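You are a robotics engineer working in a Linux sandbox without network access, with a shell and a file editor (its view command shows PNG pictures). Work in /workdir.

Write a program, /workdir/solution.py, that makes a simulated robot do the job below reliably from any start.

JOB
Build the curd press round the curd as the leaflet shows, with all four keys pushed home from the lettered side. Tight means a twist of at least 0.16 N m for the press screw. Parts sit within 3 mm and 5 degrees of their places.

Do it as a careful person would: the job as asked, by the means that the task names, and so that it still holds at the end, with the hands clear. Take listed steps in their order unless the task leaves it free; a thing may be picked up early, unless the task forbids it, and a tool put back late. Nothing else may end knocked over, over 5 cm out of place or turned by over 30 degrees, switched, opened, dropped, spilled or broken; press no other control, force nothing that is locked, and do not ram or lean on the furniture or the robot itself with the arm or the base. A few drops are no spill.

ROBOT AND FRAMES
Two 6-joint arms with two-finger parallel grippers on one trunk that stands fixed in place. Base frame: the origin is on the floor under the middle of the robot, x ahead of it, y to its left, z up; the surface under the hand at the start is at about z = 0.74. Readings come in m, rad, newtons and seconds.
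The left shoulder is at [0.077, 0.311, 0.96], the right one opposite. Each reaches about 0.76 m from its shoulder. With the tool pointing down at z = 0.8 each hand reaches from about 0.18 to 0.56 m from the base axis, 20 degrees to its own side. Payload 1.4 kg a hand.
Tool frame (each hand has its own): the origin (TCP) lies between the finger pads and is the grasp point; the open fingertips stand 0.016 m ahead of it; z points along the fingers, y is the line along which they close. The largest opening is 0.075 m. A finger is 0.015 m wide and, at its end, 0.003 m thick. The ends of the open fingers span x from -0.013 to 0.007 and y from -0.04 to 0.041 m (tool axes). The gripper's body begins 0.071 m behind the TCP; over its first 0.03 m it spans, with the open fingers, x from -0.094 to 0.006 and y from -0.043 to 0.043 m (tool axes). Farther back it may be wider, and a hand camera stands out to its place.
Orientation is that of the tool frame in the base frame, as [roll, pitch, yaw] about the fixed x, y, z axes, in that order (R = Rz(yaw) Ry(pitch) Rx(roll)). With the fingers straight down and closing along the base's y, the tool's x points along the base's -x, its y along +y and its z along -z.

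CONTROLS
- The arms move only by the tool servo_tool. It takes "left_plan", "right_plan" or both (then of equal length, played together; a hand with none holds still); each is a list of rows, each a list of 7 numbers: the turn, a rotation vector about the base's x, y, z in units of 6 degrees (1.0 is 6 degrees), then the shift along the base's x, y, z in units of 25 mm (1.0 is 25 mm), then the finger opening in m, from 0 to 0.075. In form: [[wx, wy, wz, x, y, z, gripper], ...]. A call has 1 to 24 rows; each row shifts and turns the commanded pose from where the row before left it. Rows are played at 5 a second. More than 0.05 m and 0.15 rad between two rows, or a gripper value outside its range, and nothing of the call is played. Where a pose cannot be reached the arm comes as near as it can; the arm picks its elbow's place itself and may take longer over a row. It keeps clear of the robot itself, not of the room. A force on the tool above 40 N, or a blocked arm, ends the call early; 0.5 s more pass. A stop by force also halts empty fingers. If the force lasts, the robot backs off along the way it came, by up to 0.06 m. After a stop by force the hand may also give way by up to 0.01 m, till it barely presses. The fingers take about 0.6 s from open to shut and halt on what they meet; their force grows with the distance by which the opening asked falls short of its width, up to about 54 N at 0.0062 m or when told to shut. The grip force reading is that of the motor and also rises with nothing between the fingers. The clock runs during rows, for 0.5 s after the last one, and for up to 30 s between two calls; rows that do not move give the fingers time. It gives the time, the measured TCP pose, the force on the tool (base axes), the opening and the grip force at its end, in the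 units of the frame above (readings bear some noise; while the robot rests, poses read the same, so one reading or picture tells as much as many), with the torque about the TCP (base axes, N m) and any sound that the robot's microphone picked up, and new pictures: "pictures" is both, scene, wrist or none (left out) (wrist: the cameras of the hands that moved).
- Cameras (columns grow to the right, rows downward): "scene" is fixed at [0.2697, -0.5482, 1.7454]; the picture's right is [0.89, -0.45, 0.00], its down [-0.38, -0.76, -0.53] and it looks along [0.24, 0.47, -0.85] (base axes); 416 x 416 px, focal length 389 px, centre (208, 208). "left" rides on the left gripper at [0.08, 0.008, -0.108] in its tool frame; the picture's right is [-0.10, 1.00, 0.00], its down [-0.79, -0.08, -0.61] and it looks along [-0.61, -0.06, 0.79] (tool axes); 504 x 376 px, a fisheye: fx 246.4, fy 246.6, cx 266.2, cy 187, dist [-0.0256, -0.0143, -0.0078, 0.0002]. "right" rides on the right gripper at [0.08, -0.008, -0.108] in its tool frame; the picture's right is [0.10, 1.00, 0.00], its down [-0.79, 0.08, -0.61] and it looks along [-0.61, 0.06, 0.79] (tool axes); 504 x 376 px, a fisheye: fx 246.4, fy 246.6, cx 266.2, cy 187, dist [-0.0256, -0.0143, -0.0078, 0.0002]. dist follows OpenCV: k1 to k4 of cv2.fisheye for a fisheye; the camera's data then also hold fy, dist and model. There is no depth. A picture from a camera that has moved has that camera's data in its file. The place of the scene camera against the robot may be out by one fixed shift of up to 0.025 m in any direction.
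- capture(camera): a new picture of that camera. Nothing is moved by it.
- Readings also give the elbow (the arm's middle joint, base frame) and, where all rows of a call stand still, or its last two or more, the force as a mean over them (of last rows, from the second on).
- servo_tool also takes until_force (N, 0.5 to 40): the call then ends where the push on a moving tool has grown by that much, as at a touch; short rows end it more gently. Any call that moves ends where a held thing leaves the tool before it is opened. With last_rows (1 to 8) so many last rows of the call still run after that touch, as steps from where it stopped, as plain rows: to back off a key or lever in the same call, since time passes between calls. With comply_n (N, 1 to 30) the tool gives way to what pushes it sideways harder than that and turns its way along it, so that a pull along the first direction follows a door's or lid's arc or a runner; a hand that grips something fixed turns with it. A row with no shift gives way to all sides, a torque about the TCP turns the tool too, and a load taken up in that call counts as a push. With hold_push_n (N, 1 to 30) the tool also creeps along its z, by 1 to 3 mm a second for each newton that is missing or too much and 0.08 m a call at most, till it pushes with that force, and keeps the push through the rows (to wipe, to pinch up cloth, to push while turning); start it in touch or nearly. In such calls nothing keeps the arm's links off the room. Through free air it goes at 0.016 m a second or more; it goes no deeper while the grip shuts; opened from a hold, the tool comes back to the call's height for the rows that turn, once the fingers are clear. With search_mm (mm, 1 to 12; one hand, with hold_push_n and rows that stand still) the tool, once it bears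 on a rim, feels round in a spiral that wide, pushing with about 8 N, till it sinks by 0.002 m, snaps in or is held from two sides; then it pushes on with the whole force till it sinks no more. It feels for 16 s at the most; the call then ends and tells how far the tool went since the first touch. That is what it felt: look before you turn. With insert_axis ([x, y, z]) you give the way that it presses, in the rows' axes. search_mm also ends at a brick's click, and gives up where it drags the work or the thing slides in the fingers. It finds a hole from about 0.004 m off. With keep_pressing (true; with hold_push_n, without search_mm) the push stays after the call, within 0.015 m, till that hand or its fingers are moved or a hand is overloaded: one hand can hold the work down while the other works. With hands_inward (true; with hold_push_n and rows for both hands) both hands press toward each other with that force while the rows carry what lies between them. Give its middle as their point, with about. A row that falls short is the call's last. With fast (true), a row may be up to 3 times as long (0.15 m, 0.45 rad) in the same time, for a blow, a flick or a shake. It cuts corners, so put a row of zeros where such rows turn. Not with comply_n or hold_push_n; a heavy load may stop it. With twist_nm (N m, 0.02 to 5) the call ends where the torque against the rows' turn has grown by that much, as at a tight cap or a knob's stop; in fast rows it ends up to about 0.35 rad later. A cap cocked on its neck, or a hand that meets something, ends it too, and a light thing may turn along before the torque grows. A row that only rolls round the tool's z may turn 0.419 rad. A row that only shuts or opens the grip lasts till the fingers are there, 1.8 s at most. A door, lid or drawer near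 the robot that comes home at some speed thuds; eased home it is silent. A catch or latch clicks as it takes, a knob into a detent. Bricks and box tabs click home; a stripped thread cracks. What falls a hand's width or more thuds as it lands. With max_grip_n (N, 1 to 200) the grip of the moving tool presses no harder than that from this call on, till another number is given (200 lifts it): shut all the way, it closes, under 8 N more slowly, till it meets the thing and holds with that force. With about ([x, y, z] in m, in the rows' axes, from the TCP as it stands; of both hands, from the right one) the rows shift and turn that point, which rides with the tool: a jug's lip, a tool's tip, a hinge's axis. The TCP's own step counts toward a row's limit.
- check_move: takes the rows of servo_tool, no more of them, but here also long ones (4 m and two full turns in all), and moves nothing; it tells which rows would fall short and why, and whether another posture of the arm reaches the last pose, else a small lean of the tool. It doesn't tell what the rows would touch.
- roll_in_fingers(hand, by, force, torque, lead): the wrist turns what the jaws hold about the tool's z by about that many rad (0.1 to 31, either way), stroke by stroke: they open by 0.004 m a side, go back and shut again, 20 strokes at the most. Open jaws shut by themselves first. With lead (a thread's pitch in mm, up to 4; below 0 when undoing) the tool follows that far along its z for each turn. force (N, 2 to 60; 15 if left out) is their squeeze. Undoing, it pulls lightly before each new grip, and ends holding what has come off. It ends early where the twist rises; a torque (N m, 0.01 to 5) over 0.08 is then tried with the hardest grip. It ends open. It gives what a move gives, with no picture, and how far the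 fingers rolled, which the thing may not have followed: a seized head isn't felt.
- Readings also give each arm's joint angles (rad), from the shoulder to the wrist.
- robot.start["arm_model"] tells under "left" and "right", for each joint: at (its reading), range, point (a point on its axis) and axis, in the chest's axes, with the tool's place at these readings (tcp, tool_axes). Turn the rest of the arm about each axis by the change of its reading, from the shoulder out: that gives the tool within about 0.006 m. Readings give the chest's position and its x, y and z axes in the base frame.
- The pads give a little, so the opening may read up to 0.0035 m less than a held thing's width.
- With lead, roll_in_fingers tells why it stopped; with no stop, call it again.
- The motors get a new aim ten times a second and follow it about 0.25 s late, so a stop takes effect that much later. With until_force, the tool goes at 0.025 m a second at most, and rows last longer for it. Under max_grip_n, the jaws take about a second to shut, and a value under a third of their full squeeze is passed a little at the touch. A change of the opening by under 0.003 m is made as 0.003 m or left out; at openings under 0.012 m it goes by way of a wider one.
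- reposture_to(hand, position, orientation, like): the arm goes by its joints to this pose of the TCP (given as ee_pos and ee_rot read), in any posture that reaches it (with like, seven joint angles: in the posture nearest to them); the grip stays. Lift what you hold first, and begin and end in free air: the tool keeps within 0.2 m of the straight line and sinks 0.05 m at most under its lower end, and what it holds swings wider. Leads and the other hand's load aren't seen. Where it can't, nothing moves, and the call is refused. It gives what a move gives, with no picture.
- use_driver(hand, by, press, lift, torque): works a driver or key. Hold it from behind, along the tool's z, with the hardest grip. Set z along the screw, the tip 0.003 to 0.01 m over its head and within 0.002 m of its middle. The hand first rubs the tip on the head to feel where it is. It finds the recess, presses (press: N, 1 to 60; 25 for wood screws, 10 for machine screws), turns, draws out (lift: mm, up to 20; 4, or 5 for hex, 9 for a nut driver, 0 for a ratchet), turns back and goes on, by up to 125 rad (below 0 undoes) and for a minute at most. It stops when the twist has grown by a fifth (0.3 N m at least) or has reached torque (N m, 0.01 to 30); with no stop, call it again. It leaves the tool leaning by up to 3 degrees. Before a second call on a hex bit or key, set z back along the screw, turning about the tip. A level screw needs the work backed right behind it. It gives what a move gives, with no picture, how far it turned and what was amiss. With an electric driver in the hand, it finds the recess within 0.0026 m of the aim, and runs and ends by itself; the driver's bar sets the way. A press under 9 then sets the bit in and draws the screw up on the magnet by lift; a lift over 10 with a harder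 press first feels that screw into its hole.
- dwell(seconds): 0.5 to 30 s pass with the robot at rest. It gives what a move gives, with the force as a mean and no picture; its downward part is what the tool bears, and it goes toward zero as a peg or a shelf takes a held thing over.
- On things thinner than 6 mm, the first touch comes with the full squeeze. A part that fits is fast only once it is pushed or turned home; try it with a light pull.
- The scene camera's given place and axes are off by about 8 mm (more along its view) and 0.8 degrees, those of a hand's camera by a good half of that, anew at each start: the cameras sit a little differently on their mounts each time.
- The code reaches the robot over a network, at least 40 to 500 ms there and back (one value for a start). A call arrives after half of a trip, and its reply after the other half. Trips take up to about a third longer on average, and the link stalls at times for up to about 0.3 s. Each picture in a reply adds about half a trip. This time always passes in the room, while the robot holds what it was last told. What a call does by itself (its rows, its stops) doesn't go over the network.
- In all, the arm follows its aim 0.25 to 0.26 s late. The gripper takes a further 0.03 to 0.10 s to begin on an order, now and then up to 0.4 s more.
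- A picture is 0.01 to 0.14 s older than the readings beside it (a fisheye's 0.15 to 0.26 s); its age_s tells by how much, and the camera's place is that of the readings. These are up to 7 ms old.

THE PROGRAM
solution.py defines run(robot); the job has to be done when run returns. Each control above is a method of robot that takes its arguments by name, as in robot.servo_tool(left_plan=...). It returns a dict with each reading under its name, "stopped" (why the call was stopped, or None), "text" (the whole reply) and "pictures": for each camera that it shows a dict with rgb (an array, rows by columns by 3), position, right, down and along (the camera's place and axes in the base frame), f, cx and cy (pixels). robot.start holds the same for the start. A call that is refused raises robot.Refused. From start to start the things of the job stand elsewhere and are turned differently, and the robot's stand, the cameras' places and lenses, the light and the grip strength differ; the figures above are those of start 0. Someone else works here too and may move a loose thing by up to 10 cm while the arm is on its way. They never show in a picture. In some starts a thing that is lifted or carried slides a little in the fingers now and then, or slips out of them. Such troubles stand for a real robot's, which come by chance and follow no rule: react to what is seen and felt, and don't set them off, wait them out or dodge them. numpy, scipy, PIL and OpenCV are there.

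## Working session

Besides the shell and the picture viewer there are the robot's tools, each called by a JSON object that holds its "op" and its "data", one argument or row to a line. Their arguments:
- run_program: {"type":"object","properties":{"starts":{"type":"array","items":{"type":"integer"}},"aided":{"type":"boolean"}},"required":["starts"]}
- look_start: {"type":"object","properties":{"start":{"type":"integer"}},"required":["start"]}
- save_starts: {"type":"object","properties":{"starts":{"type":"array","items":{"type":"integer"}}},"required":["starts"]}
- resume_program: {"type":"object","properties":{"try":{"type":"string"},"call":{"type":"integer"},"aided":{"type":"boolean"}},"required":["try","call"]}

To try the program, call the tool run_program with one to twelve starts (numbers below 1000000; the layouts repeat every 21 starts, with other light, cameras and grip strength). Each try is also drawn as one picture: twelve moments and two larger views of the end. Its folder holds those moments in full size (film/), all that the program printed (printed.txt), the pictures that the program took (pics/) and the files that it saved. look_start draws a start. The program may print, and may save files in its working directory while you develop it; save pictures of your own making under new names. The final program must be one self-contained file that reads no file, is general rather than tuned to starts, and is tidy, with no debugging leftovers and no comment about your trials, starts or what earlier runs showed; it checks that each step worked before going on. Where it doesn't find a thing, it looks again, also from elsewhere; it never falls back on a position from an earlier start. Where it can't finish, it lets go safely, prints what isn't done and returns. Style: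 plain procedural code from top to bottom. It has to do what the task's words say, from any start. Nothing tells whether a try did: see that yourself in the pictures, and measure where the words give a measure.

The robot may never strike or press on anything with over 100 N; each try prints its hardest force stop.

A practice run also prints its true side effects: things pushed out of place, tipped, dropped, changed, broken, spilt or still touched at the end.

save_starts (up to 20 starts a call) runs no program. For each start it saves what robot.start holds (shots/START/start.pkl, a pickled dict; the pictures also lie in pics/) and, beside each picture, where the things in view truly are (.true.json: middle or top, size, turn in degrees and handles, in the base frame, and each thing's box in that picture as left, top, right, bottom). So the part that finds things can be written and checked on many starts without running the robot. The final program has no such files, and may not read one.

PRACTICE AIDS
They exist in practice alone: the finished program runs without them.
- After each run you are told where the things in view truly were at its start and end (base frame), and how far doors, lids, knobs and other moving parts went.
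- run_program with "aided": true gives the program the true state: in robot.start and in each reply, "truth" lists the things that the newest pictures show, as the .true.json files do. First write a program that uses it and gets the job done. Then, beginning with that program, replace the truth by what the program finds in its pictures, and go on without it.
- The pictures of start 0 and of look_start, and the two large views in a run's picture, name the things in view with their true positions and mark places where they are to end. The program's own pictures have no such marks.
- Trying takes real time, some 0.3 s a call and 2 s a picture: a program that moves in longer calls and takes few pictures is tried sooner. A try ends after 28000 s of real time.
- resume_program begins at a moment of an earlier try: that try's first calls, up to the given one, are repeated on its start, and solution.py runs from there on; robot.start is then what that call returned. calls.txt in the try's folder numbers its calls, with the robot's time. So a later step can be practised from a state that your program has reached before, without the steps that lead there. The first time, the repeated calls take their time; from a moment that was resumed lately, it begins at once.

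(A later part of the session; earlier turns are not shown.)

{"op": "run_program", "data": {
  "starts": [0,1,3,4,5,6,7,11],
  "aided": true
}}

```text
start 0: the program ran to its end; ended at 904 s after 377 calls; force stops 0; side effects: none; picture: runs/017_start0/film.png
truly, at the start (base frame, m): press base middle [0.459, -0.004, 0.762], turned -20.0 degrees; drain plate middle [0.423, 0.424, 0.755], turned -87.0 degrees; curd block middle [0.325, 0.465, 0.77], turned 42.0 degrees; grooved board middle [0.546, 0.411, 0.787], turned -87.0 degrees; end board middle [0.554, 0.256, 0.781], turned -87.0 degrees; press upright middle [0.484, -0.261, 0.763], turned 99.0 degrees; grooved board middle [0.491, 0.408, 0.787], turned -87.0 degrees; end board middle [0.5, 0.253, 0.781], turned -87.0 degrees; press upright middle [0.433, -0.254, 0.763], turned 99.0 degrees; long key middle [0.368, -0.167, 0.758], turned -97.0 degrees; long key middle [0.362, -0.217, 0.758], turned -97.0 degrees; short key middle [0.333, -0.263, 0.758], turned -97.0 degrees; short key middle [0.327, -0.313, 0.758], turned -97.0 degrees; press follower middle [0.406, 0.301, 0.765], turned -87.0 degrees; thrust pad middle [0.352, 0.25, 0.759], turned -32.0 degrees; press beam middle [0.552, -0.352, 0.761], turned 68.0 degrees
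truly, at the end (base frame, m): press base middle [0.426, -0.005, 0.762], turned -16.0 degrees; drain plate middle [0.393, 0.413, 0.755], turned -145.0 degrees; curd block middle [0.325, 0.465, 0.77], turned 42.0 degrees; grooved board middle [0.546, 0.411, 0.787], turned -87.0 degrees; end board middle [0.554, 0.256, 0.781], turned -87.0 degrees; press upright middle [0.484, -0.261, 0.763], turned 99.0 degrees; grooved board middle [0.491, 0.408, 0.787], turned -87.0 degrees; end board middle [0.5, 0.253, 0.781], turned -87.0 degrees; press upright middle [0.433, -0.254, 0.763], turned 99.0 degrees; long key middle [0.368, -0.167, 0.758], turned -97.0 degrees; long key middle [0.362, -0.217, 0.758], turned -97.0 degrees; short key middle [0.333, -0.263, 0.758], turned -97.0 degrees; short key middle [0.327, -0.313, 0.758], turned -97.0 degrees; press follower middle [0.406, 0.301, 0.765], turned -87.0 degrees; thrust pad middle [0.352, 0.25, 0.759], turned -32.0 degrees; press beam middle [0.552, -0.352, 0.761], turned 68.0 degrees
[367] The press is not finished: the plate could not be put in its place
ba45 pl784 calls 377 t 904 real 2912

start 1: the program ran to its end; ended at 717 s after 361 calls; force stops 0; side effects: none; picture: runs/017_start1/film.png
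truly, at the start (base frame, m): press base middle [0.503, 0.082, 0.762], turned 44.0 degrees; drain plate middle [0.468, 0.47, 0.755], turned -90.0 degrees; curd block middle [0.345, 0.388, 0.77], turned 3.0 degrees; grooved board middle [0.59, 0.45, 0.787], turned -90.0 degrees; end board middle [0.59, 0.295, 0.781], turned -90.0 degrees; press upright middle [0.531, -0.231, 0.763], turned 89.0 degrees; grooved board middle [0.535, 0.45, 0.787], turned -90.0 degrees; end board middle [0.535, 0.295, 0.781], turned -90.0 degrees; press upright middle [0.48, -0.22, 0.763], turned 89.0 degrees; long key middle [0.425, -0.126, 0.758], turned -103.0 degrees; long key middle [0.414, -0.175, 0.758], turned -103.0 degrees; short key middle [0.38, -0.219, 0.758], turned -103.0 degrees; short key middle [0.369, -0.267, 0.758], turned -103.0 degrees; press follower middle [0.423, 0.271, 0.765], turned 3.0 degrees; thrust pad middle [0.642, 0.296, 0.749], turned 61.0 degrees; press beam middle [0.579, -0.279, 0.761], turned -103.0 degrees
truly, at the end (base frame, m): press base middle [0.421, -0.002, 0.762], turned -15.0 degrees; drain plate middle [0.422, -0.002, 0.787], turned 165.0 degrees; curd block middle [0.446, 0.351, 0.77], turned -18.0 degrees; grooved board middle [0.59, 0.45, 0.787], turned -90.0 degrees; end board middle [0.59, 0.295, 0.781], turned -90.0 degrees; press upright middle [0.531, -0.231, 0.763], turned 89.0 degrees; grooved board middle [0.535, 0.45, 0.787], turned -90.0 degrees; end board middle [0.535, 0.295, 0.781], turned -90.0 degrees; press upright middle [0.48, -0.22, 0.763], turned 89.0 degrees; long key middle [0.425, -0.126, 0.758], turned -103.0 degrees; long key middle [0.414, -0.175, 0.758], turned -103.0 degrees; short key middle [0.38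, -0.219, 0.758], turned -103.0 degrees; short key middle [0.369, -0.267, 0.758], turned -103.0 degrees; press follower middle [0.423, 0.271, 0.765], turned 3.0 degrees; thrust pad middle [0.642, 0.296, 0.749], turned 61.0 degrees; press beam middle [0.579, -0.279, 0.761], turned -103.0 degrees
[350] The press is not finished: the curd could not be put in its place
ba34 pl51 cu556 calls 361 t 717 real 2248

start 3: the program ran to its end; ended at 1269 s after 570 calls; force stops 0; side effects: none; picture: runs/017_start3/film.png
truly, at the start (base frame, m): press base middle [0.533, 0.044, 0.762], turned 18.0 degrees; drain plate middle [0.468, 0.42, 0.755], turned -90.0 degrees; curd block middle [0.328, 0.397, 0.767], turned -85.0 degrees; grooved board middle [0.59, 0.4, 0.787], turned -90.0 degrees; end board middle [0.59, 0.245, 0.781], turned -90.0 degrees; press upright middle [0.551, -0.288, 0.763], turned 90.0 degrees; grooved board middle [0.535, 0.4, 0.787], turned -90.0 degrees; end board middle [0.535, 0.245, 0.781], turned -90.0 degrees; press upright middle [0.5, -0.282, 0.763], turned 90.0 degrees; long key middle [0.435, -0.194, 0.758], turned -97.0 degrees; long key middle [0.429, -0.243, 0.758], turned -97.0 degrees; short key middle [0.4, -0.29, 0.758], turned -97.0 degrees; short key middle [0.394, -0.34, 0.758], turned -97.0 degrees; press follower middle [0.451, 0.193, 0.765], turned 180.0 degrees; thrust pad middle [0.65, 0.291, 0.749], turned -91.0 degrees; press beam middle [0.603, -0.331, 0.761], turned -97.0 degrees
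truly, at the end (base frame, m): press base middle [0.418, 0.011, 0.762], turned -14.0 degrees; grooved board middle [0.427, 0.048, 0.81], turned 166.0 degrees; end board middle [0.37, 0.024, 0.816], turned -103.0 degrees; press upright middle [0.322, 0.035, 0.841], turned -14.0 degrees; grooved board middle [0.41, -0.026, 0.81], turned -14.0 degrees; end board middle [0.467, 0.0, 0.816], turned -104.0 degrees; press upright middle [0.516, -0.013, 0.841], turned -14.0 degrees; long key middle [0.314, 0.004, 0.766], turned -14.0 degrees; long key middle [0.508, -0.044, 0.766], turned -14.0 degrees; short key middle [0.319, 0.025, 0.911], turned -14.0 degrees; short key middle [0.514, -0.023, 0.911], turned -14.0 degrees; press follower middle [0.418, 0.012, 0.848], turned -14.0 degrees; thrust pad middle [0.418, 0.011, 0.866], turned 128.0 degrees; press beam middle [0.419, 0.011, 0.896], turned 166.0 degrees; press screw middle [0.347, -0.401, 0.762], turned 19.0 degrees; frame parts board middle [0.493, -0.316, 0.755], turned -97.0 degrees
[568] The press is not finished: the screw could not be put in its place
ba44 pl52 cu92 si57 si57 en71 en59 fo80 pa109 up99 up69 lo85 lo93 be64 sh79 sh85 sc0 calls 570 t 1269 real 4281

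start 4: the program ran to its end; ended at 1433 s after 663 calls; force stops 0; side effects: none; picture: runs/017_start4/film.png
truly, at the start (base frame, m): press base middle [0.512, -0.022, 0.762], turned -85.0 degrees; drain plate middle [0.469, 0.373, 0.755], turned 4.0 degrees; curd block middle [0.361, 0.361, 0.77], turned -95.0 degrees; grooved board middle [0.61, 0.352, 0.787], turned -89.0 degrees; end board middle [0.613, 0.197, 0.781], turned -89.0 degrees; press upright middle [0.546, -0.303, 0.763], turned 96.0 degrees; grooved board middle [0.555, 0.351, 0.787], turned -89.0 degrees; end board middle [0.558, 0.196, 0.781], turned -89.0 degrees; press upright middle [0.494, -0.301, 0.763], turned 96.0 degrees; long key middle [0.422, -0.219, 0.758], turned -92.0 degrees; long key middle [0.42, -0.269, 0.758], turned -92.0 degrees; short key middle [0.395, -0.318, 0.758], turned -92.0 degrees; short key middle [0.393, -0.368, 0.758], turned -92.0 degrees; press follower middle [0.492, 0.213, 0.765], turned -66.0 degrees; thrust pad middle [0.398, 0.168, 0.759], turned -49.0 degrees; press beam middle [0.601, -0.342, 0.761], turned -92.0 degrees
truly, at the end (base frame, m): press base middle [0.418, 0.002, 0.762], turned -15.0 degrees; grooved board middle [0.427, 0.038, 0.81], turned 165.0 degrees; end board middle [0.369, 0.015, 0.816], turned -105.0 degrees; press upright middle [0.321, 0.028, 0.841], turned -15.0 degrees; grooved board middle [0.408, -0.035, 0.81], turned -15.0 degrees; end board middle [0.466, -0.011, 0.816], turned -105.0 degrees; press upright middle [0.515, -0.023, 0.841], turned -15.0 degrees; long key middle [0.313, -0.004, 0.766], turned -15.0 degrees; long key middle [0.506, -0.055, 0.766], turned -15.0 degrees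; short key middle [0.318, 0.017, 0.911], turned -16.0 degrees; short key middle [0.512, -0.034, 0.911], turned -15.0 degrees; press follower middle [0.419, 0.002, 0.848], turned -15.0 degrees; thrust pad middle [0.419, 0.002, 0.866], turned -150.0 degrees; press beam middle [0.418, 0.002, 0.896], turned -15.0 degrees; press screw middle [0.418, 0.002, 0.909], turned -175.0 degrees; frame parts board middle [0.49, -0.337, 0.755], turned -92.0 degrees
ba36 pl50 cu56 si50 si54 en70 en69 fo51 pa45 up65 up66 lo81 lo108 be65 sh80 sh72 sc71 calls 663 t 1433 real 5557

start 5: the program ran to its end; ended at 534 s after 276 calls; force stops 0; side effects: none; picture: runs/017_start5/film.png
truly, at the start (base frame, m): press base middle [0.508, -0.048, 0.762], turned 14.0 degrees; drain plate middle [0.477, 0.316, 0.755], turned 73.0 degrees; curd block middle [0.385, 0.333, 0.77], turned -93.0 degrees; grooved board middle [0.592, 0.303, 0.787], turned -93.0 degrees; end board middle [0.584, 0.148, 0.781], turned -93.0 degrees; press upright middle [0.521, -0.325, 0.763], turned 89.0 degrees; grooved board middle [0.537, 0.306, 0.787], turned -93.0 degrees; end board middle [0.529, 0.151, 0.781], turned -93.0 degrees; press upright middle [0.47, -0.317, 0.763], turned 89.0 degrees; long key middle [0.408, -0.227, 0.758], turned -99.0 degrees; long key middle [0.4, -0.276, 0.758], turned -99.0 degrees; short key middle [0.37, -0.322, 0.758], turned -99.0 degrees; short key middle [0.362, -0.372, 0.758], turned -99.0 degrees; press follower middle [0.465, 0.113, 0.765], turned 89.0 degrees; thrust pad middle [0.369, 0.15, 0.759], turned 73.0 degrees; press beam middle [0.601, -0.441, 0.757], turned 81.0 degrees
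truly, at the end (base frame, m): press base middle [0.415, -0.026, 0.762], turned -15.0 degrees; grooved board middle [0.425, 0.01, 0.81], turned 165.0 degrees; end board middle [0.367, -0.013, 0.816], turned -105.0 degrees; press upright middle [0.521, -0.325, 0.763], turned 89.0 degrees; grooved board middle [0.405, -0.062, 0.81], turned -15.0 degrees; end board middle [0.463, -0.04, 0.816], turned -105.0 degrees; press upright middle [0.47, -0.317, 0.763], turned 89.0 degrees; long key middle [0.408, -0.227, 0.758], turned -99.0 degrees; long key middle [0.4, -0.276, 0.758], turned -99.0 degrees; short key middle [0.37, -0.322, 0.758], turned -99.0 degrees; short key middle [0.362, -0.372, 0.758], turned -99.0 degrees; press follower middle [0.415, -0.026, 0.848], turned -16.0 degrees; thrust pad middle [0.416, -0.026, 0.866], turned 59.0 degrees; press beam middle [0.601, -0.441, 0.757], turned 81.0 degrees; press screw middle [0.387, -0.437, 0.762], turned 156.0 degrees; frame parts board middle [0.461, -0.352, 0.755], turned -99.0 degrees
solution.py:1822: RuntimeWarning: Mean of empty slice.
  own, closing = unit(pose_of(arm.camera)[:3, 3] - points.mean(0)), pose_of(arm)[:3, 1]
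  ret = um.true_divide(
solution.py:1662: RuntimeWarning: Mean of empty slice.
  cameras = shifted(VANTAGES, points.mean(0))
solution.py:1672: RuntimeWarning: Mean of empty slice.
  cost += 4 * np.reshape(hidden, (len(eyes), len(points))).mean(1)[which.ravel()]
[273] The press is not finished: the upright could not be put in its place
ba29 pl50 cu45 si50 si51 en96 en58 fo42 pa48 up0 calls 276 t 534 real 1661

start 6: the program ran to its end; ended at 861 s after 364 calls; force stops 0; side effects: cp pad is still touched; picture: runs/017_start6/film.png
truly, at the start (base frame, m): press base middle [0.572, -0.02, 0.762], turned 7.0 degrees; drain plate middle [0.481, 0.382, 0.755], turned 85.0 degrees; curd block middle [0.365, 0.367, 0.77], turned -144.0 degrees; grooved board middle [0.59, 0.3, 0.787], turned -90.0 degrees; end board middle [0.59, 0.145, 0.781], turned -90.0 degrees; press upright middle [0.551, -0.371, 0.763], turned 93.0 degrees; grooved board middle [0.535, 0.3, 0.787], turned -90.0 degrees; end board middle [0.535, 0.145, 0.781], turned -90.0 degrees; press upright middle [0.499, -0.366, 0.763], turned 93.0 degrees; long key middle [0.432, -0.28, 0.758], turned -96.0 degrees; long key middle [0.427, -0.329, 0.758], turned -96.0 degrees; short key middle [0.399, -0.377, 0.758], turned -96.0 degrees; short key middle [0.394, -0.427, 0.758], turned -96.0 degrees; press follower middle [0.438, 0.113, 0.765], turned -7.0 degrees; press beam middle [0.604, -0.413, 0.761], turned -96.0 degrees; press screw middle [0.38, -0.504, 0.782], turned 44.0 degrees
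truly, at the end (base frame, m): press base middle [0.418, -0.021, 0.762], turned -14.0 degrees; grooved board middle [0.427, 0.016, 0.81], turned 166.0 degrees; end board middle [0.369, -0.008, 0.816], turned -104.0 degrees; press upright middle [0.551, -0.371, 0.763], turned 93.0 degrees; grooved board middle [0.408, -0.057, 0.81], turned -14.0 degrees; end board middle [0.466, -0.034, 0.816], turned -104.0 degrees; press upright middle [0.499, -0.366, 0.763], turned 93.0 degrees; long key middle [0.432, -0.28, 0.758], turned -96.0 degrees; long key middle [0.427, -0.329, 0.758], turned -96.0 degrees; short key middle [0.399, -0.377, 0.758], turned -96.0 degrees; short key middle [0.394, -0.427, 0.758], turned -96.0 degrees; press follower middle [0.416, -0.02, 0.848], turned 166.0 degrees; thrust pad middle [0.425, -0.021, 0.879], turned 83.0 degrees; press beam middle [0.604, -0.413, 0.761], turned -96.0 degrees; press screw middle [0.38, -0.504, 0.782], turned 44.0 degrees; mould parts board middle [0.472, 0.237, 0.752], turned -91.0 degrees
[363] The press is not finished: the pad could not be put in its place
ba37 pl57 cu46 si64 si82 en91 en94 fo102 pa202 calls 364 t 861 real 2747

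start 7: the program ran to its end; ended at 1275 s after 659 calls; force stops 0; side effects: none; picture: runs/017_start7/film.png
truly, at the start (base frame, m): press base middle [0.428, 0.044, 0.762], turned 32.0 degrees; drain plate middle [0.407, 0.459, 0.755], turned 25.0 degrees; curd block middle [0.303, 0.488, 0.77], turned 70.0 degrees; grooved board middle [0.542, 0.41, 0.787], turned -92.0 degrees; end board middle [0.536, 0.255, 0.781], turned -92.0 degrees; press upright middle [0.47, -0.233, 0.763], turned 101.0 degrees; grooved board middle [0.487, 0.412, 0.787], turned -92.0 degrees; end board middle [0.481, 0.257, 0.781], turned -92.0 degrees; press upright middle [0.418, -0.231, 0.763], turned 101.0 degrees; long key middle [0.347, -0.149, 0.758], turned -92.0 degrees; long key middle [0.345, -0.199, 0.758], turned -92.0 degrees; short key middle [0.319, -0.248, 0.758], turned -92.0 degrees; short key middle [0.317, -0.298, 0.758], turned -92.0 degrees; press follower middle [0.409, 0.263, 0.765], turned 164.0 degrees; thrust pad middle [0.582, 0.304, 0.749], turned 137.0 degrees; press beam middle [0.526, -0.272, 0.761], turned -92.0 degrees
truly, at the end (base frame, m): press base middle [0.424, 0.004, 0.762], turned -15.0 degrees; grooved board middle [0.433, 0.04, 0.81], turned 165.0 degrees; end board middle [0.375, 0.017, 0.816], turned 75.0 degrees; press upright middle [0.327, 0.029, 0.841], turned -15.0 degrees; grooved board middle [0.414, -0.032, 0.81], turned -15.0 degrees; end board middle [0.472, -0.009, 0.816], turned -105.0 degrees; press upright middle [0.52, -0.022, 0.841], turned -15.0 degrees; long key middle [0.319, -0.002, 0.766], turned -15.0 degrees; long key middle [0.512, -0.053, 0.766], turned -15.0 degrees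; short key middle [0.325, 0.019, 0.911], turned -15.0 degrees; short key middle [0.518, -0.032, 0.911], turned -15.0 degrees; press follower middle [0.423, 0.005, 0.848], turned -15.0 degrees; thrust pad middle [0.423, 0.005, 0.866], turned 121.0 degrees; press beam middle [0.424, 0.004, 0.896], turned 165.0 degrees; press screw middle [0.381, -0.394, 0.762], turned 63.0 degrees; mould parts board middle [0.43, 0.349, 0.752], turned -92.0 degrees
[657] The press is not finished: the screw could not be put in its place
ba40 pl47 cu135 si56 si50 en83 en67 fo82 pa53 up68 up54 lo118 lo105 be59 sh95 sh80 sc13 calls 659 t 1275 real 4671

start 11: the program ran to its end; ended at 788 s after 367 calls; force stops 0; side effects: cp pad is still touched; picture: runs/017_start11/film.png
truly, at the start (base frame, m): press base middle [0.433, -0.081, 0.762], turned -164.0 degrees; drain plate middle [0.468, 0.32, 0.755], turned -90.0 degrees; curd block middle [0.346, 0.393, 0.768], turned 107.0 degrees; grooved board middle [0.59, 0.3, 0.787], turned -90.0 degrees; end board middle [0.59, 0.145, 0.781], turned -90.0 degrees; press upright middle [0.536, -0.36, 0.763], turned 86.0 degrees; grooved board middle [0.535, 0.3, 0.787], turned -90.0 degrees; end board middle [0.535, 0.145, 0.781], turned -90.0 degrees; press upright middle [0.486, -0.347, 0.763], turned 86.0 degrees; long key middle [0.432, -0.253, 0.758], turned -104.0 degrees; long key middle [0.42, -0.301, 0.758], turned -104.0 degrees; short key middle [0.385, -0.344, 0.758], turned -104.0 degrees; short key middle [0.373, -0.392, 0.758], turned -104.0 degrees; press follower middle [0.468, 0.195, 0.765], turned -90.0 degrees; thrust pad middle [0.641, 0.271, 0.749], turned 92.0 degrees; press beam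 middle [0.582, -0.409, 0.761], turned -104.0 degrees
truly, at the end (base frame, m): press base middle [0.42, -0.015, 0.762], turned -17.0 degrees; grooved board middle [0.43, 0.021, 0.81], turned 163.0 degrees; end board middle [0.371, 0.0, 0.816], turned 73.0 degrees; press upright middle [0.536, -0.36, 0.763], turned 86.0 degrees; grooved board middle [0.408, -0.05, 0.81], turned -17.0 degrees; end board middle [0.467, -0.029, 0.816], turned -107.0 degrees; press upright middle [0.486, -0.347, 0.763], turned 86.0 degrees; long key middle [0.432, -0.253, 0.758], turned -104.0 degrees; long key middle [0.42, -0.301, 0.758], turned -104.0 degrees; short key middle [0.385, -0.344, 0.758], turned -104.0 degrees; short key middle [0.373, -0.392, 0.758], turned -104.0 degrees; press follower middle [0.419, -0.014, 0.848], turned 163.0 degrees; thrust pad middle [0.419, -0.014, 0.88], turned 128.0 degrees; press beam middle [0.582, -0.409, 0.761], turned -104.0 degrees; press screw middle [0.368, -0.456, 0.782], turned -14.0 degrees; mould parts board middle [0.478, 0.235, 0.752], turned -89.0 degrees
[366] The press is not finished: the pad could not be put in its place
ba45 pl49 cu71 si54 si66 en77 en130 fo52 pa171 calls 367 t 788 real 2442
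```

```bash
cd /workdir && ls runs | tail -12 && cat dev/lg.sh && wc -l src/*
```

```text
016_start4
016_start5
016_start6
016_start7
017_start0
017_start1
017_start11
017_start3
017_start4
017_start5
017_start6
017_start7
#!/bin/bash
# lg.sh run step [maxlines] [pattern]
sed -n "/===== $2 /,\$p" /workdir/runs/$1/log.txt | awk 'NR>1 && /=====/{exit} {print}' | grep -E "${4:-look|fits|PRINT|enter|is_in|rest_in|plan|STOP|push|poke|fingers|find}" | sed -E 's/^ *([0-9]+) +[0-9.]+ +/\1 /; s/  +/ /g; s/\[ /[/g; s/ \]/]/g' | cut -c1-185 | head -${3:-60}
   184 src/a_geom.py
   112 src/b_shapes.py
    64 src/c_parts.py
   230 src/d_vision.py
    25 src/e_hand.py
   220 src/f_state.py
   294 src/g_find.py
   129 src/h_room.py
   239 src/i_grasp.py
   248 src/j_move.py
   308 src/k_skills.py
   101 src/l_screw.py
   130 src/m_job.py
  2284 total
```

```bash
cd /workdir && for s in 0 1 3 4 5 6 7 11; do echo "== $s"; tail -n 14 runs/017_start$s/printed.txt | cut -c1-220; done
```

```text
== 0
[367] The press is not finished: the plate could not be put in its place
ba45 pl784 calls 377 t 904 real 2912
== 1
[350] The press is not finished: the curd could not be put in its place
ba34 pl51 cu556 calls 361 t 717 real 2248
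== 3
[568] The press is not finished: the screw could not be put in its place
ba44 pl52 cu92 si57 si57 en71 en59 fo80 pa109 up99 up69 lo85 lo93 be64 sh79 sh85 sc0 calls 570 t 1269 real 4281
== 4
ba36 pl50 cu56 si50 si54 en70 en69 fo51 pa45 up65 up66 lo81 lo108 be65 sh80 sh72 sc71 calls 663 t 1433 real 5557
== 5
solution.py:1822: RuntimeWarning: Mean of empty slice.
  own, closing = unit(pose_of(arm.camera)[:3, 3] - points.mean(0)), pose_of(arm)[:3, 1]
numpy/_core/_methods.py:136: RuntimeWarning: invalid value encountered in divide
  ret = um.true_divide(
solution.py:1662: RuntimeWarning: Mean of empty slice.
  cameras = shifted(VANTAGES, points.mean(0))
solution.py:1672: RuntimeWarning: Mean of empty slice.
  cost += 4 * np.reshape(hidden, (len(eyes), len(points))).mean(1)[which.ravel()]
[273] The press is not finished: the upright could not be put in its place
ba29 pl50 cu45 si50 si51 en96 en58 fo42 pa48 up0 calls 276 t 534 real 1661
== 6
[363] The press is not finished: the pad could not be put in its place
ba37 pl57 cu46 si64 si82 en91 en94 fo102 pa202 calls 364 t 861 real 2747
== 7
[657] The press is not finished: the screw could not be put in its place
ba40 pl47 cu135 si56 si50 en83 en67 fo82 pa53 up68 up54 lo118 lo105 be59 sh95 sh80 sc13 calls 659 t 1275 real 4671
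== 11
[366] The press is not finished: the pad could not be put in its place
ba45 pl49 cu71 si54 si66 en77 en130 fo52 pa171 calls 367 t 788 real 2442
```

```bash
cd /workdir && cat src/a_geom.py src/b_shapes.py src/c_parts.py
```

```text
"""Builds the curd press of the leaflet round the curd.

Every part is found by fitting its edges in the pictures of the hand cameras. One Kalman filter holds
the poses of the parts and the errors of the arms, so that each part is put in its place relative to
what it has to fit into. Poses are 4 x 4 matrices, in m and rad.
"""
import itertools
from types import SimpleNamespace

import cv2
import numpy as np
from scipy.optimize import linprog
from scipy.spatial.transform import Rotation

cv2.setNumThreads(1)

MM = 0.001
DEG = np.pi / 180
TABLE = 0.74
TRAY = 0.75
WIDE = 0.075
HANDS = ("left", "right")
SIDE = {"left": 1, "right": -1}
BOTH = (-1, 1)
X, Y, Z = np.eye(3)
DOWN = np.diag([-1.0, 1.0, -1.0])

job = SimpleNamespace()


class Trouble(Exception):
    """A step that did not work."""


# ---------------------------------------------------------------- poses (one, or arrays of them)

def round_axis(axis, angle):
    R = np.zeros(np.shape(angle) + (3, 3))
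    i, j = (axis + 1) % 3, (axis + 2) % 3
    R[..., axis, axis] = 1
    R[..., i, i] = R[..., j, j] = np.cos(angle)
    R[..., j, i] = np.sin(angle)
    R[..., i, j] = -R[..., j, i]
    return R


def rx(angle):
    return round_axis(0, angle)


def ry(angle):
    return round_axis(1, angle)


def rz(angle):
    return round_axis(2, angle)


def turn(vector):
    return Rotation.from_rotvec(vector).as_matrix()


def turn_of(R):
    return Rotation.from_matrix(R).as_rotvec()


def frame(p=(0, 0, 0), R=np.eye(3)):
    T = np.zeros(np.broadcast_shapes(np.shape(p)[:-1], np.shape(R)[:-2]) + (4, 4))
    T[..., :3, :3], T[..., :3, 3], T[..., 3, 3] = R, p, 1
    return T


def inv(T):
    R = np.swapaxes(T[..., :3, :3], -1, -2)
    return frame(-(R @ T[..., :3, 3:])[..., 0], R)


def carry(T, points):
    points = np.asarray(points, float)
    return points @ np.swapaxes(T[..., :3, :3], -1, -2) + (T[..., :3, 3] if points.ndim == 1 else T[..., None, :3, 3])


def shifted(T, by):
    return frame(T[..., :3, 3] + by, T[..., :3, :3])


def nudged(T, six):
    """T turned about its own origin by the first three of six and shifted by the rest, in the outer axes."""
    return frame(T[..., :3, 3] + six[..., 3:], turn(six[..., :3]) @ T[..., :3, :3])


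def gap(A, B):
    """The nudge that takes A to B."""
    return np.concatenate([turn_of(B[..., :3, :3] @ np.swapaxes(A[..., :3, :3], -1, -2)), B[..., :3, 3] - A[..., :3, 3]], -1)


def between(A, B, count):
    return nudged(A, np.linspace(0, 1, count)[:, None] * gap(A, B))


def pivot(point, vector):
    """The motion that turns by a rotation vector about a point."""
    return frame(point, turn(vector)) @ frame(-np.asarray(point, float))


def yaw_of(T):
    return np.arctan2(T[1, 0], T[0, 0])


def wrap(angle, period=2 * np.pi):
    return (angle + period / 2) % period - period / 2


def norm(v):
    return np.linalg.norm(v, axis=-1)


def unit(v):
    return v / (norm(v)[..., None] + 1e-12)


def aim(yaw, lean=0.0, roll=0.0):
    """Tool orientation, from degrees: fingers down, leaning by lean toward the direction yaw, then rolled."""
    return rz(yaw * DEG) @ ry(-lean * DEG) @ rz(roll * DEG) @ DOWN


# ---------------------------------------------------------------- the arms' kinematics

JOINT_LOW = np.array([-2.58, -1.53, 0.24, -1.536, 0.035, -2.059])
JOINT_HIGH = np.array([3.01, 2.05, 3.05, 1.536, 3.107, 2.059])
JOINT_FLEX = np.array([0.13, 0.13, 0.13, 0.067, 0.067, 0.067])
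JOINT_STIFFNESS = np.array([80, 80, 80, 10, 10, 10]) / (1 + JOINT_FLEX)
JOINT_BACKLASH = np.array([1.6, 0, 0, 0, 0.5, 0]) * 1e-3
JOINT_STICKING = np.array([4.2, 6.0, 1.8, 2.1, 4.9, 3.0]) * 1e-3
UPPER_ARM = np.array([0, 0, 0.264])
FOREARM = np.array([0.245, 0, 0.06])
WRIST = 0.074
WRIST_TO_TCP = np.array([0.044, 0, 0.1663])


def chain(side, q):
    """The joints' axes and points on them, and the tool's pose, all from the shoulder."""
    R = rz(-side * q[..., 0])
    p = 0.02 * R[..., 0]
    axes, points = [-side * R[..., 2]], [0 * p]
    for angle, link in ((q[..., 1], UPPER_ARM), (q[..., 2] - np.pi / 2, FOREARM), (q[..., 3] - np.pi / 2, -WRIST * Z)):
        axes.append(R[..., 1])
        points.append(p)
        R = R @ ry(angle)
        p = p + R @ link
    axes.append(side * R[..., 0])
    R = R @ rx(side * (q[..., 4] - np.pi / 2))
    axes.append(side * R[..., 2])
    R = R @ rz(side * q[..., 5]) @ DOWN
    return np.stack(axes, -2), np.stack(points + [p, p], -2), frame(p + R @ WRIST_TO_TCP, R)


def joints_for(side, T):
    """Joint angles for a tool pose given from the shoulder; NaN where the arm is too short."""
    w = T[..., :3, 3] - T[..., :3, :3] @ WRIST_TO_TCP
    heading = np.arctan2(w[..., 1], w[..., 0])
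    M = rz(-heading) @ T[..., :3, :3] @ DOWN
    pitch = np.arctan2(M[..., 0, 2], M[..., 2, 2])
    x, z = np.hypot(w[..., 0], w[..., 1]) - 0.02 + WRIST * np.sin(pitch), w[..., 2] + WRIST * np.cos(pitch)
    a, b = norm(UPPER_ARM), norm(FOREARM)
    cosine = (x * x + z * z - a * a - b * b) / (2 * a * b)
    bend = np.arccos(np.where(np.abs(cosine) < 1, cosine, np.nan))
    lift = np.arctan2(x, z) - np.arctan2(b * np.sin(bend), a + b * cosine)
    elbow = bend + np.arctan2(FOREARM[2], FOREARM[0])
    return np.stack([-side * heading, lift, elbow, pitch - lift - elbow + np.pi,
                     np.pi / 2 - side * np.arcsin(np.clip(M[..., 1, 2], -1, 1)), side * np.arctan2(M[..., 1, 0], M[..., 1, 1])], -1)


def leeway(q):
    """How far the nearest joint is from its limit, or the arm from being stretched; below 0 out of reach."""
    free = np.minimum(np.minimum(q - JOINT_LOW, JOINT_HIGH - q).min(-1), 0.5 * (q[..., 2] - 0.4))
    return np.nan_to_num(np.minimum(free, 1.25 - np.abs(q[..., 4] - np.pi / 2)), nan=-1.0)


def nominal_mount(side):
    along = unit(np.array([-0.61, -0.061 * side, 0.79]))
    right = np.array([-0.1 * side, 1, 0])
    right = unit(right - along * (right @ along))
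    return frame([0.08, 0.008 * side, -0.108], np.column_stack([right, np.cross(along, right), along]))


# ---------------------------------------------------------------- shapes of the parts (sizes in mm)

def block(length, width, bottom, top, x=0.0, y=0.0):
    return np.array([[x - length / 2, y - width / 2, bottom], [x + length / 2, y + width / 2, top]]) * MM


def merged_boxes(full, grid):
    """Few boxes that together cover the filled cells of a grid."""
    left, boxes = full.copy(), []
    while left.any():
        low = np.argwhere(left)[0]
        high = low + 1
        for axis in range(3):
            while high[axis] < full.shape[axis]:
                high[axis] += 1
                if not full[tuple(map(slice, low, high))].all():
                    high[axis] -= 1
                    break
        left[tuple(map(slice, low, high))] = False
        boxes.append([[grid[a][low[a]] for a in range(3)], [grid[a][high[a]] for a in range(3)]])
    return np.array(boxes)


def shape(blocks, holes=(), rounds=(), lines=(), skip=(), step=2.0, fillet=0.0):
    """Edge points and solid boxes of a part made of blocks less holes, plus upright cylinders.

    rounds are (x, y, radius, bottom, top); one with bottom == top is only a circle. lines are further
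    edges, and no edges are kept inside the blocks of skip. The outer edges are rounded by fillet.
    """
    points, tangents, weights, boxes = [], [], [], []

    def add_line(a, b, weight):
        n = max(1, round(norm(b - a) / (step * MM)))
        points.extend(a + (b - a) * (np.arange(n)[:, None] + 0.5) / n)
        tangents.extend([(b - a) / n] * n)
        weights.extend([weight] * n)

    if len(blocks):
        grid = [np.unique(np.round([b[:, a] for b in (*blocks, *holes)], 6)) for a in range(3)]
        middles = np.stack(np.meshgrid(*[(g[1:] + g[:-1]) / 2 for g in grid], indexing="ij"), -1)
        full = inside(middles, blocks) & ~inside(middles, holes)
        boxes = list(merged_boxes(full, grid))
        for axis in range(3):
            order = [axis, (axis + 1) % 3, (axis + 2) % 3]
            cells = np.pad(full.transpose(order), ((0, 0), (1, 1), (1, 1))).astype(int)
            around = cells[:, 1:, 1:] + cells[:, :-1, 1:] + cells[:, 1:, :-1] + cells[:, :-1, :-1]
            for count, weight in ((1, 1.0), (3, 0.3)):
                change = np.diff(np.pad(around == count, ((1, 1), (0, 0), (0, 0))).astype(int), axis=0)
                starts, ends = (np.argwhere(change.transpose(1, 2, 0) == c) for c in (1, -1))
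                for (j, k, first), (_, _, last) in zip(starts, ends):
                    a, b = np.zeros((2, 3))
                    a[order] = grid[axis][first], grid[order[1]][j], grid[order[2]][k]
                    b[order] = grid[axis][last], grid[order[1]][j], grid[order[2]][k]
                    add_line(a, b, weight)
    for a, b in lines:
        add_line(np.array(a) * MM, np.array(b) * MM, 1.0)
    diagonals = np.array(list(itertools.product(BOTH, repeat=3)))
    filled = inside(np.reshape(points, (-1, 1, 3)) + 0.02 * MM * diagonals, boxes)
    outward, tubes = list(-(filled @ diagonals) / 2 * (filled.sum(1) == 2)[:, None]), []
    for x, y, radius, bottom, top in rounds:
        n = max(16, round(2 * np.pi * radius / step))
        ring = np.column_stack([np.cos(np.arange(n) * 2 * np.pi / n), np.sin(np.arange(n) * 2 * np.pi / n), np.zeros(n)])
        for z, (weight, face) in {bottom: (0.5, -Z), top: (1.0, Z)}.items():
            outward.extend(ring + face)
            points.extend((ring * radius + [x, y, z]) * MM)
            tangents.extend(np.cross(Z, ring) * radius * MM * 2 * np.pi / n)
            weights.extend([weight] * n)
        if top > bottom:
            tubes.append(np.array([x, y, radius, bottom, top]) * MM)
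            boxes += [block(2 * radius * np.cos(a), 2 * radius * np.sin(a), bottom, top, x, y) for a in np.array([15, 45, 75]) * DEG]
    points, boxes = np.array(points), np.array(boxes)
    keep = ~inside(points, skip)
    return SimpleNamespace(points=points[keep], tangents=np.array(tangents)[keep], weights=np.array(weights)[keep],
                           boxes=boxes, tubes=tubes, low=boxes[:, 0].min(0), high=boxes[:, 1].max(0),
                           skin=skin_of(boxes, 2.5 * step * MM), bevels=np.array(outward)[keep] * fillet * MM)


def corners_of(boxes):
    return np.array([list(itertools.product(*box.T)) for box in boxes])


def middle_of(form):
    return (form.low + form.high) / 2


def laden(form, loads):
    """A shape together with others that stand square on it."""
    parts = [(form, np.eye(4))] + loads
    return SimpleNamespace(**{
        **vars(form), "points": np.vstack([carry(T, part.points) for part, T in parts]),
        "tangents": np.vstack([part.tangents @ T[:3, :3].T for part, T in parts]), "weights": np.concatenate([part.weights for part, _ in parts]),
        "bevels": np.vstack([part.bevels @ T[:3, :3].T for part, T in parts]), "boxes": np.sort(np.concatenate([carry(T, part.boxes) for part, T in parts]), 1)})


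def skin_of(boxes, step):
    """Points spread over the outer faces of boxes."""
    points = []
    for (low, high), axis, end in itertools.product(boxes, range(3), range(2)):
        ticks = [a + (b - a) * (np.arange(n) + 0.5) / n for a, b, n in zip(low, high, np.ceil((high - low) / step).astype(int))]
        ticks[axis] = [high[axis] + 0.05 * MM if end else low[axis] - 0.05 * MM]
        points.extend(itertools.product(*ticks))
    points = np.array(points)
    return points[~inside(points, boxes)]


def inside(points, boxes):
    result = np.zeros(points.shape[:-1], bool)
    for low, high in boxes:
        result |= ((points >= low - 1e-7) & (points <= high + 1e-7)).all(-1)
    return result
def key_shape(shank):
    """A key along y, from the shoulder of its head; the tip is tapered."""
    taper = [((4 * a, shank - 5, 4 * b), (2.2 * a, shank, 2.2 * b)) for a in BOTH for b in BOTH]
    return shape([block(16, 22, -8, 8, y=-11), block(8, shank - 5, -4, 4, y=(shank - 5) / 2), block(4.4, 5, -2.2, 2.2, y=shank - 2.5)],
                 lines=taper, skip=[block(9, 4.9, -5, 5, y=shank - 5 + 2.45)], fillet=1)


def square(size, z):
    return [((a * size / 2, b * size / 2, z), (-b * size / 2, a * size / 2, z)) for a in BOTH for b in BOTH]


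BASE = shape([block(270, 130, -40, 0)],
             [block(26.6, 26.6, -32, 1, x=100 * s) for s in BOTH] + [block(140.6, 14.4, -12, 1, y=37.4 * s) for s in BOTH]
             + [block(89, 58, -3, 1)] + [block(9, 110, -23.2, -14.2, x=100 * s, y=-20) for s in BOTH], step=4)
PLATE = shape([block(88, 57, 0, 11)], [block(3, 70, 8, 12, x=12.1 * (i - 2.5)) for i in range(6)])
PLATE.weights[(np.abs(PLATE.points[:, :2]) < np.array([43, 28]) * MM).all(1)] *= 0.3
CURD = shape([block(84, 54, 0, 40)], skip=[block(9, 9, z - 4.5, z + 4.5, 42 * a, 27 * b) for a in BOTH for b in BOTH for z in (0, 40)], fillet=4)
SIDE_BOARD = shape([block(140, 14, 0, 74)], [block(10.8, 10, -1, 75, x=50 * s, y=7) for s in BOTH])
END_BOARD = shape([block(9.8, 70, 0, 62)], fillet=1.5)
FOLLOWER = shape([block(88, 59, 0, 10)], rounds=[(0, 0, 16, 10, 31), (0, 0, 9.3, 31, 31)])
PAD = shape([], rounds=[(0, 0, 9, 0, 19)], fillet=1.6)
UPRIGHT = shape([block(26, 26, 0, 132.5), block(18, 18, 132.5, 174), block(12, 12, 174, 178)],
                [block(9, 40, z - 4.5, z + 4.5) for z in (13, 159.5)], skip=[block(20, 20, 173.9, 177.9)])
LONG_KEY = key_shape(88)
SHORT_KEY = key_shape(42)
BEAM = shape([block(250, 40, 0, 22)], [block(19, 19, -1, 23, x=100 * s) for s in BOTH], [(0, 0, 7.9, 22, 22)], square(22, 22), step=3)
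SCREW = shape([block(56, 13.4, 46, 64)], rounds=[(0, 0, 7.1, 0, 37.5), (0, 0, 12, 37.5, 46)], fillet=2)
HOLDER = shape([], rounds=[(0, 0, 14, 0, 20), (0, 0, 7.8, 20, 20)])
TRAYS = {"left": shape([block(276.6, 291.3, -10, 0)], step=5), "right": shape([block(283, 288.6, -10, 0)], step=5)}
CLEATS = {"left": [block(26, 32, 0, 12, x, y) for x in (56.3, 111.3) for y in (65, -90.5)],
          "right": [block(6, 22, 0, 4, x, y) for x, y in ((-32, 114.6), (-32, 64.6), (-76, 14.6), (-76, -35.4))]}

FLAT = np.eye(3)
ON_SIDE = rx(90 * DEG)
ALONG_X = rz(-90 * DEG)


def kind(form, colour, *rests):
    """rests: the ways a part may lie, each as its orientation, the heights of its outlines in mm and its period in degrees."""
    return SimpleNamespace(form=form, colour=colour, rests=rests)


KINDS = {
    "left tray": kind(TRAYS["left"], "pale", (rz(-30 * DEG), [5], 60)),
    "right tray": kind(TRAYS["right"], "pale", (rz(-30 * DEG), [5], 60)),
    "base": kind(BASE, "oak", (FLAT, [40], 180)),
    "beam": kind(BEAM, "walnut", (FLAT, [21], 180)),
    "long key": kind(LONG_KEY, "red", (FLAT, [11], 360)),
    "short key": kind(SHORT_KEY, "blue", (FLAT, [11], 360)),
    "curd": kind(CURD, "white", (FLAT, [39], 180)),
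    "plate": kind(PLATE, "walnut", (FLAT, [7.9], 180)),
    "side board": kind(SIDE_BOARD, "oak", (FLAT, [73], 360)),
    "end board": kind(END_BOARD, "walnut", (FLAT, [61], 180)),
    "upright": kind(UPRIGHT, "oak", (ON_SIDE @ rz(90 * DEG), [21], 360)),
    "follower": kind(FOLLOWER, "oak", (FLAT, [9, 30], 180)),
    "holder": kind(HOLDER, "oak", (FLAT, [19], 1)),
    "screw": kind(SCREW, "black", (ON_SIDE, [11], 360), (FLAT, [62], 180)),
    "pad": kind(PAD, "brass", (FLAT, [18], 1), (ON_SIDE, [9], 180))}

# The racks and rests of the trays: what each is made for, where (mm) and how turned.
RACKS = {
    "left": [(name, (x, y, 0), R) for name, y, R in (("side board", 65, ALONG_X), ("end board", -90.5, FLAT)) for x in (56.3, 111.3)],
    "right": [("long key", (-108, y, 8), ALONG_X) for y in (114.6, 64.6)] + [("short key", (-108, y, 8), ALONG_X) for y in (14.6, -35.4)]
    + [("upright", (x, 124.4, 13), ON_SIDE @ rz(90 * DEG)) for x in (0, 52)] + [("holder", (-87.4, -98.8, 0), FLAT)]}
```

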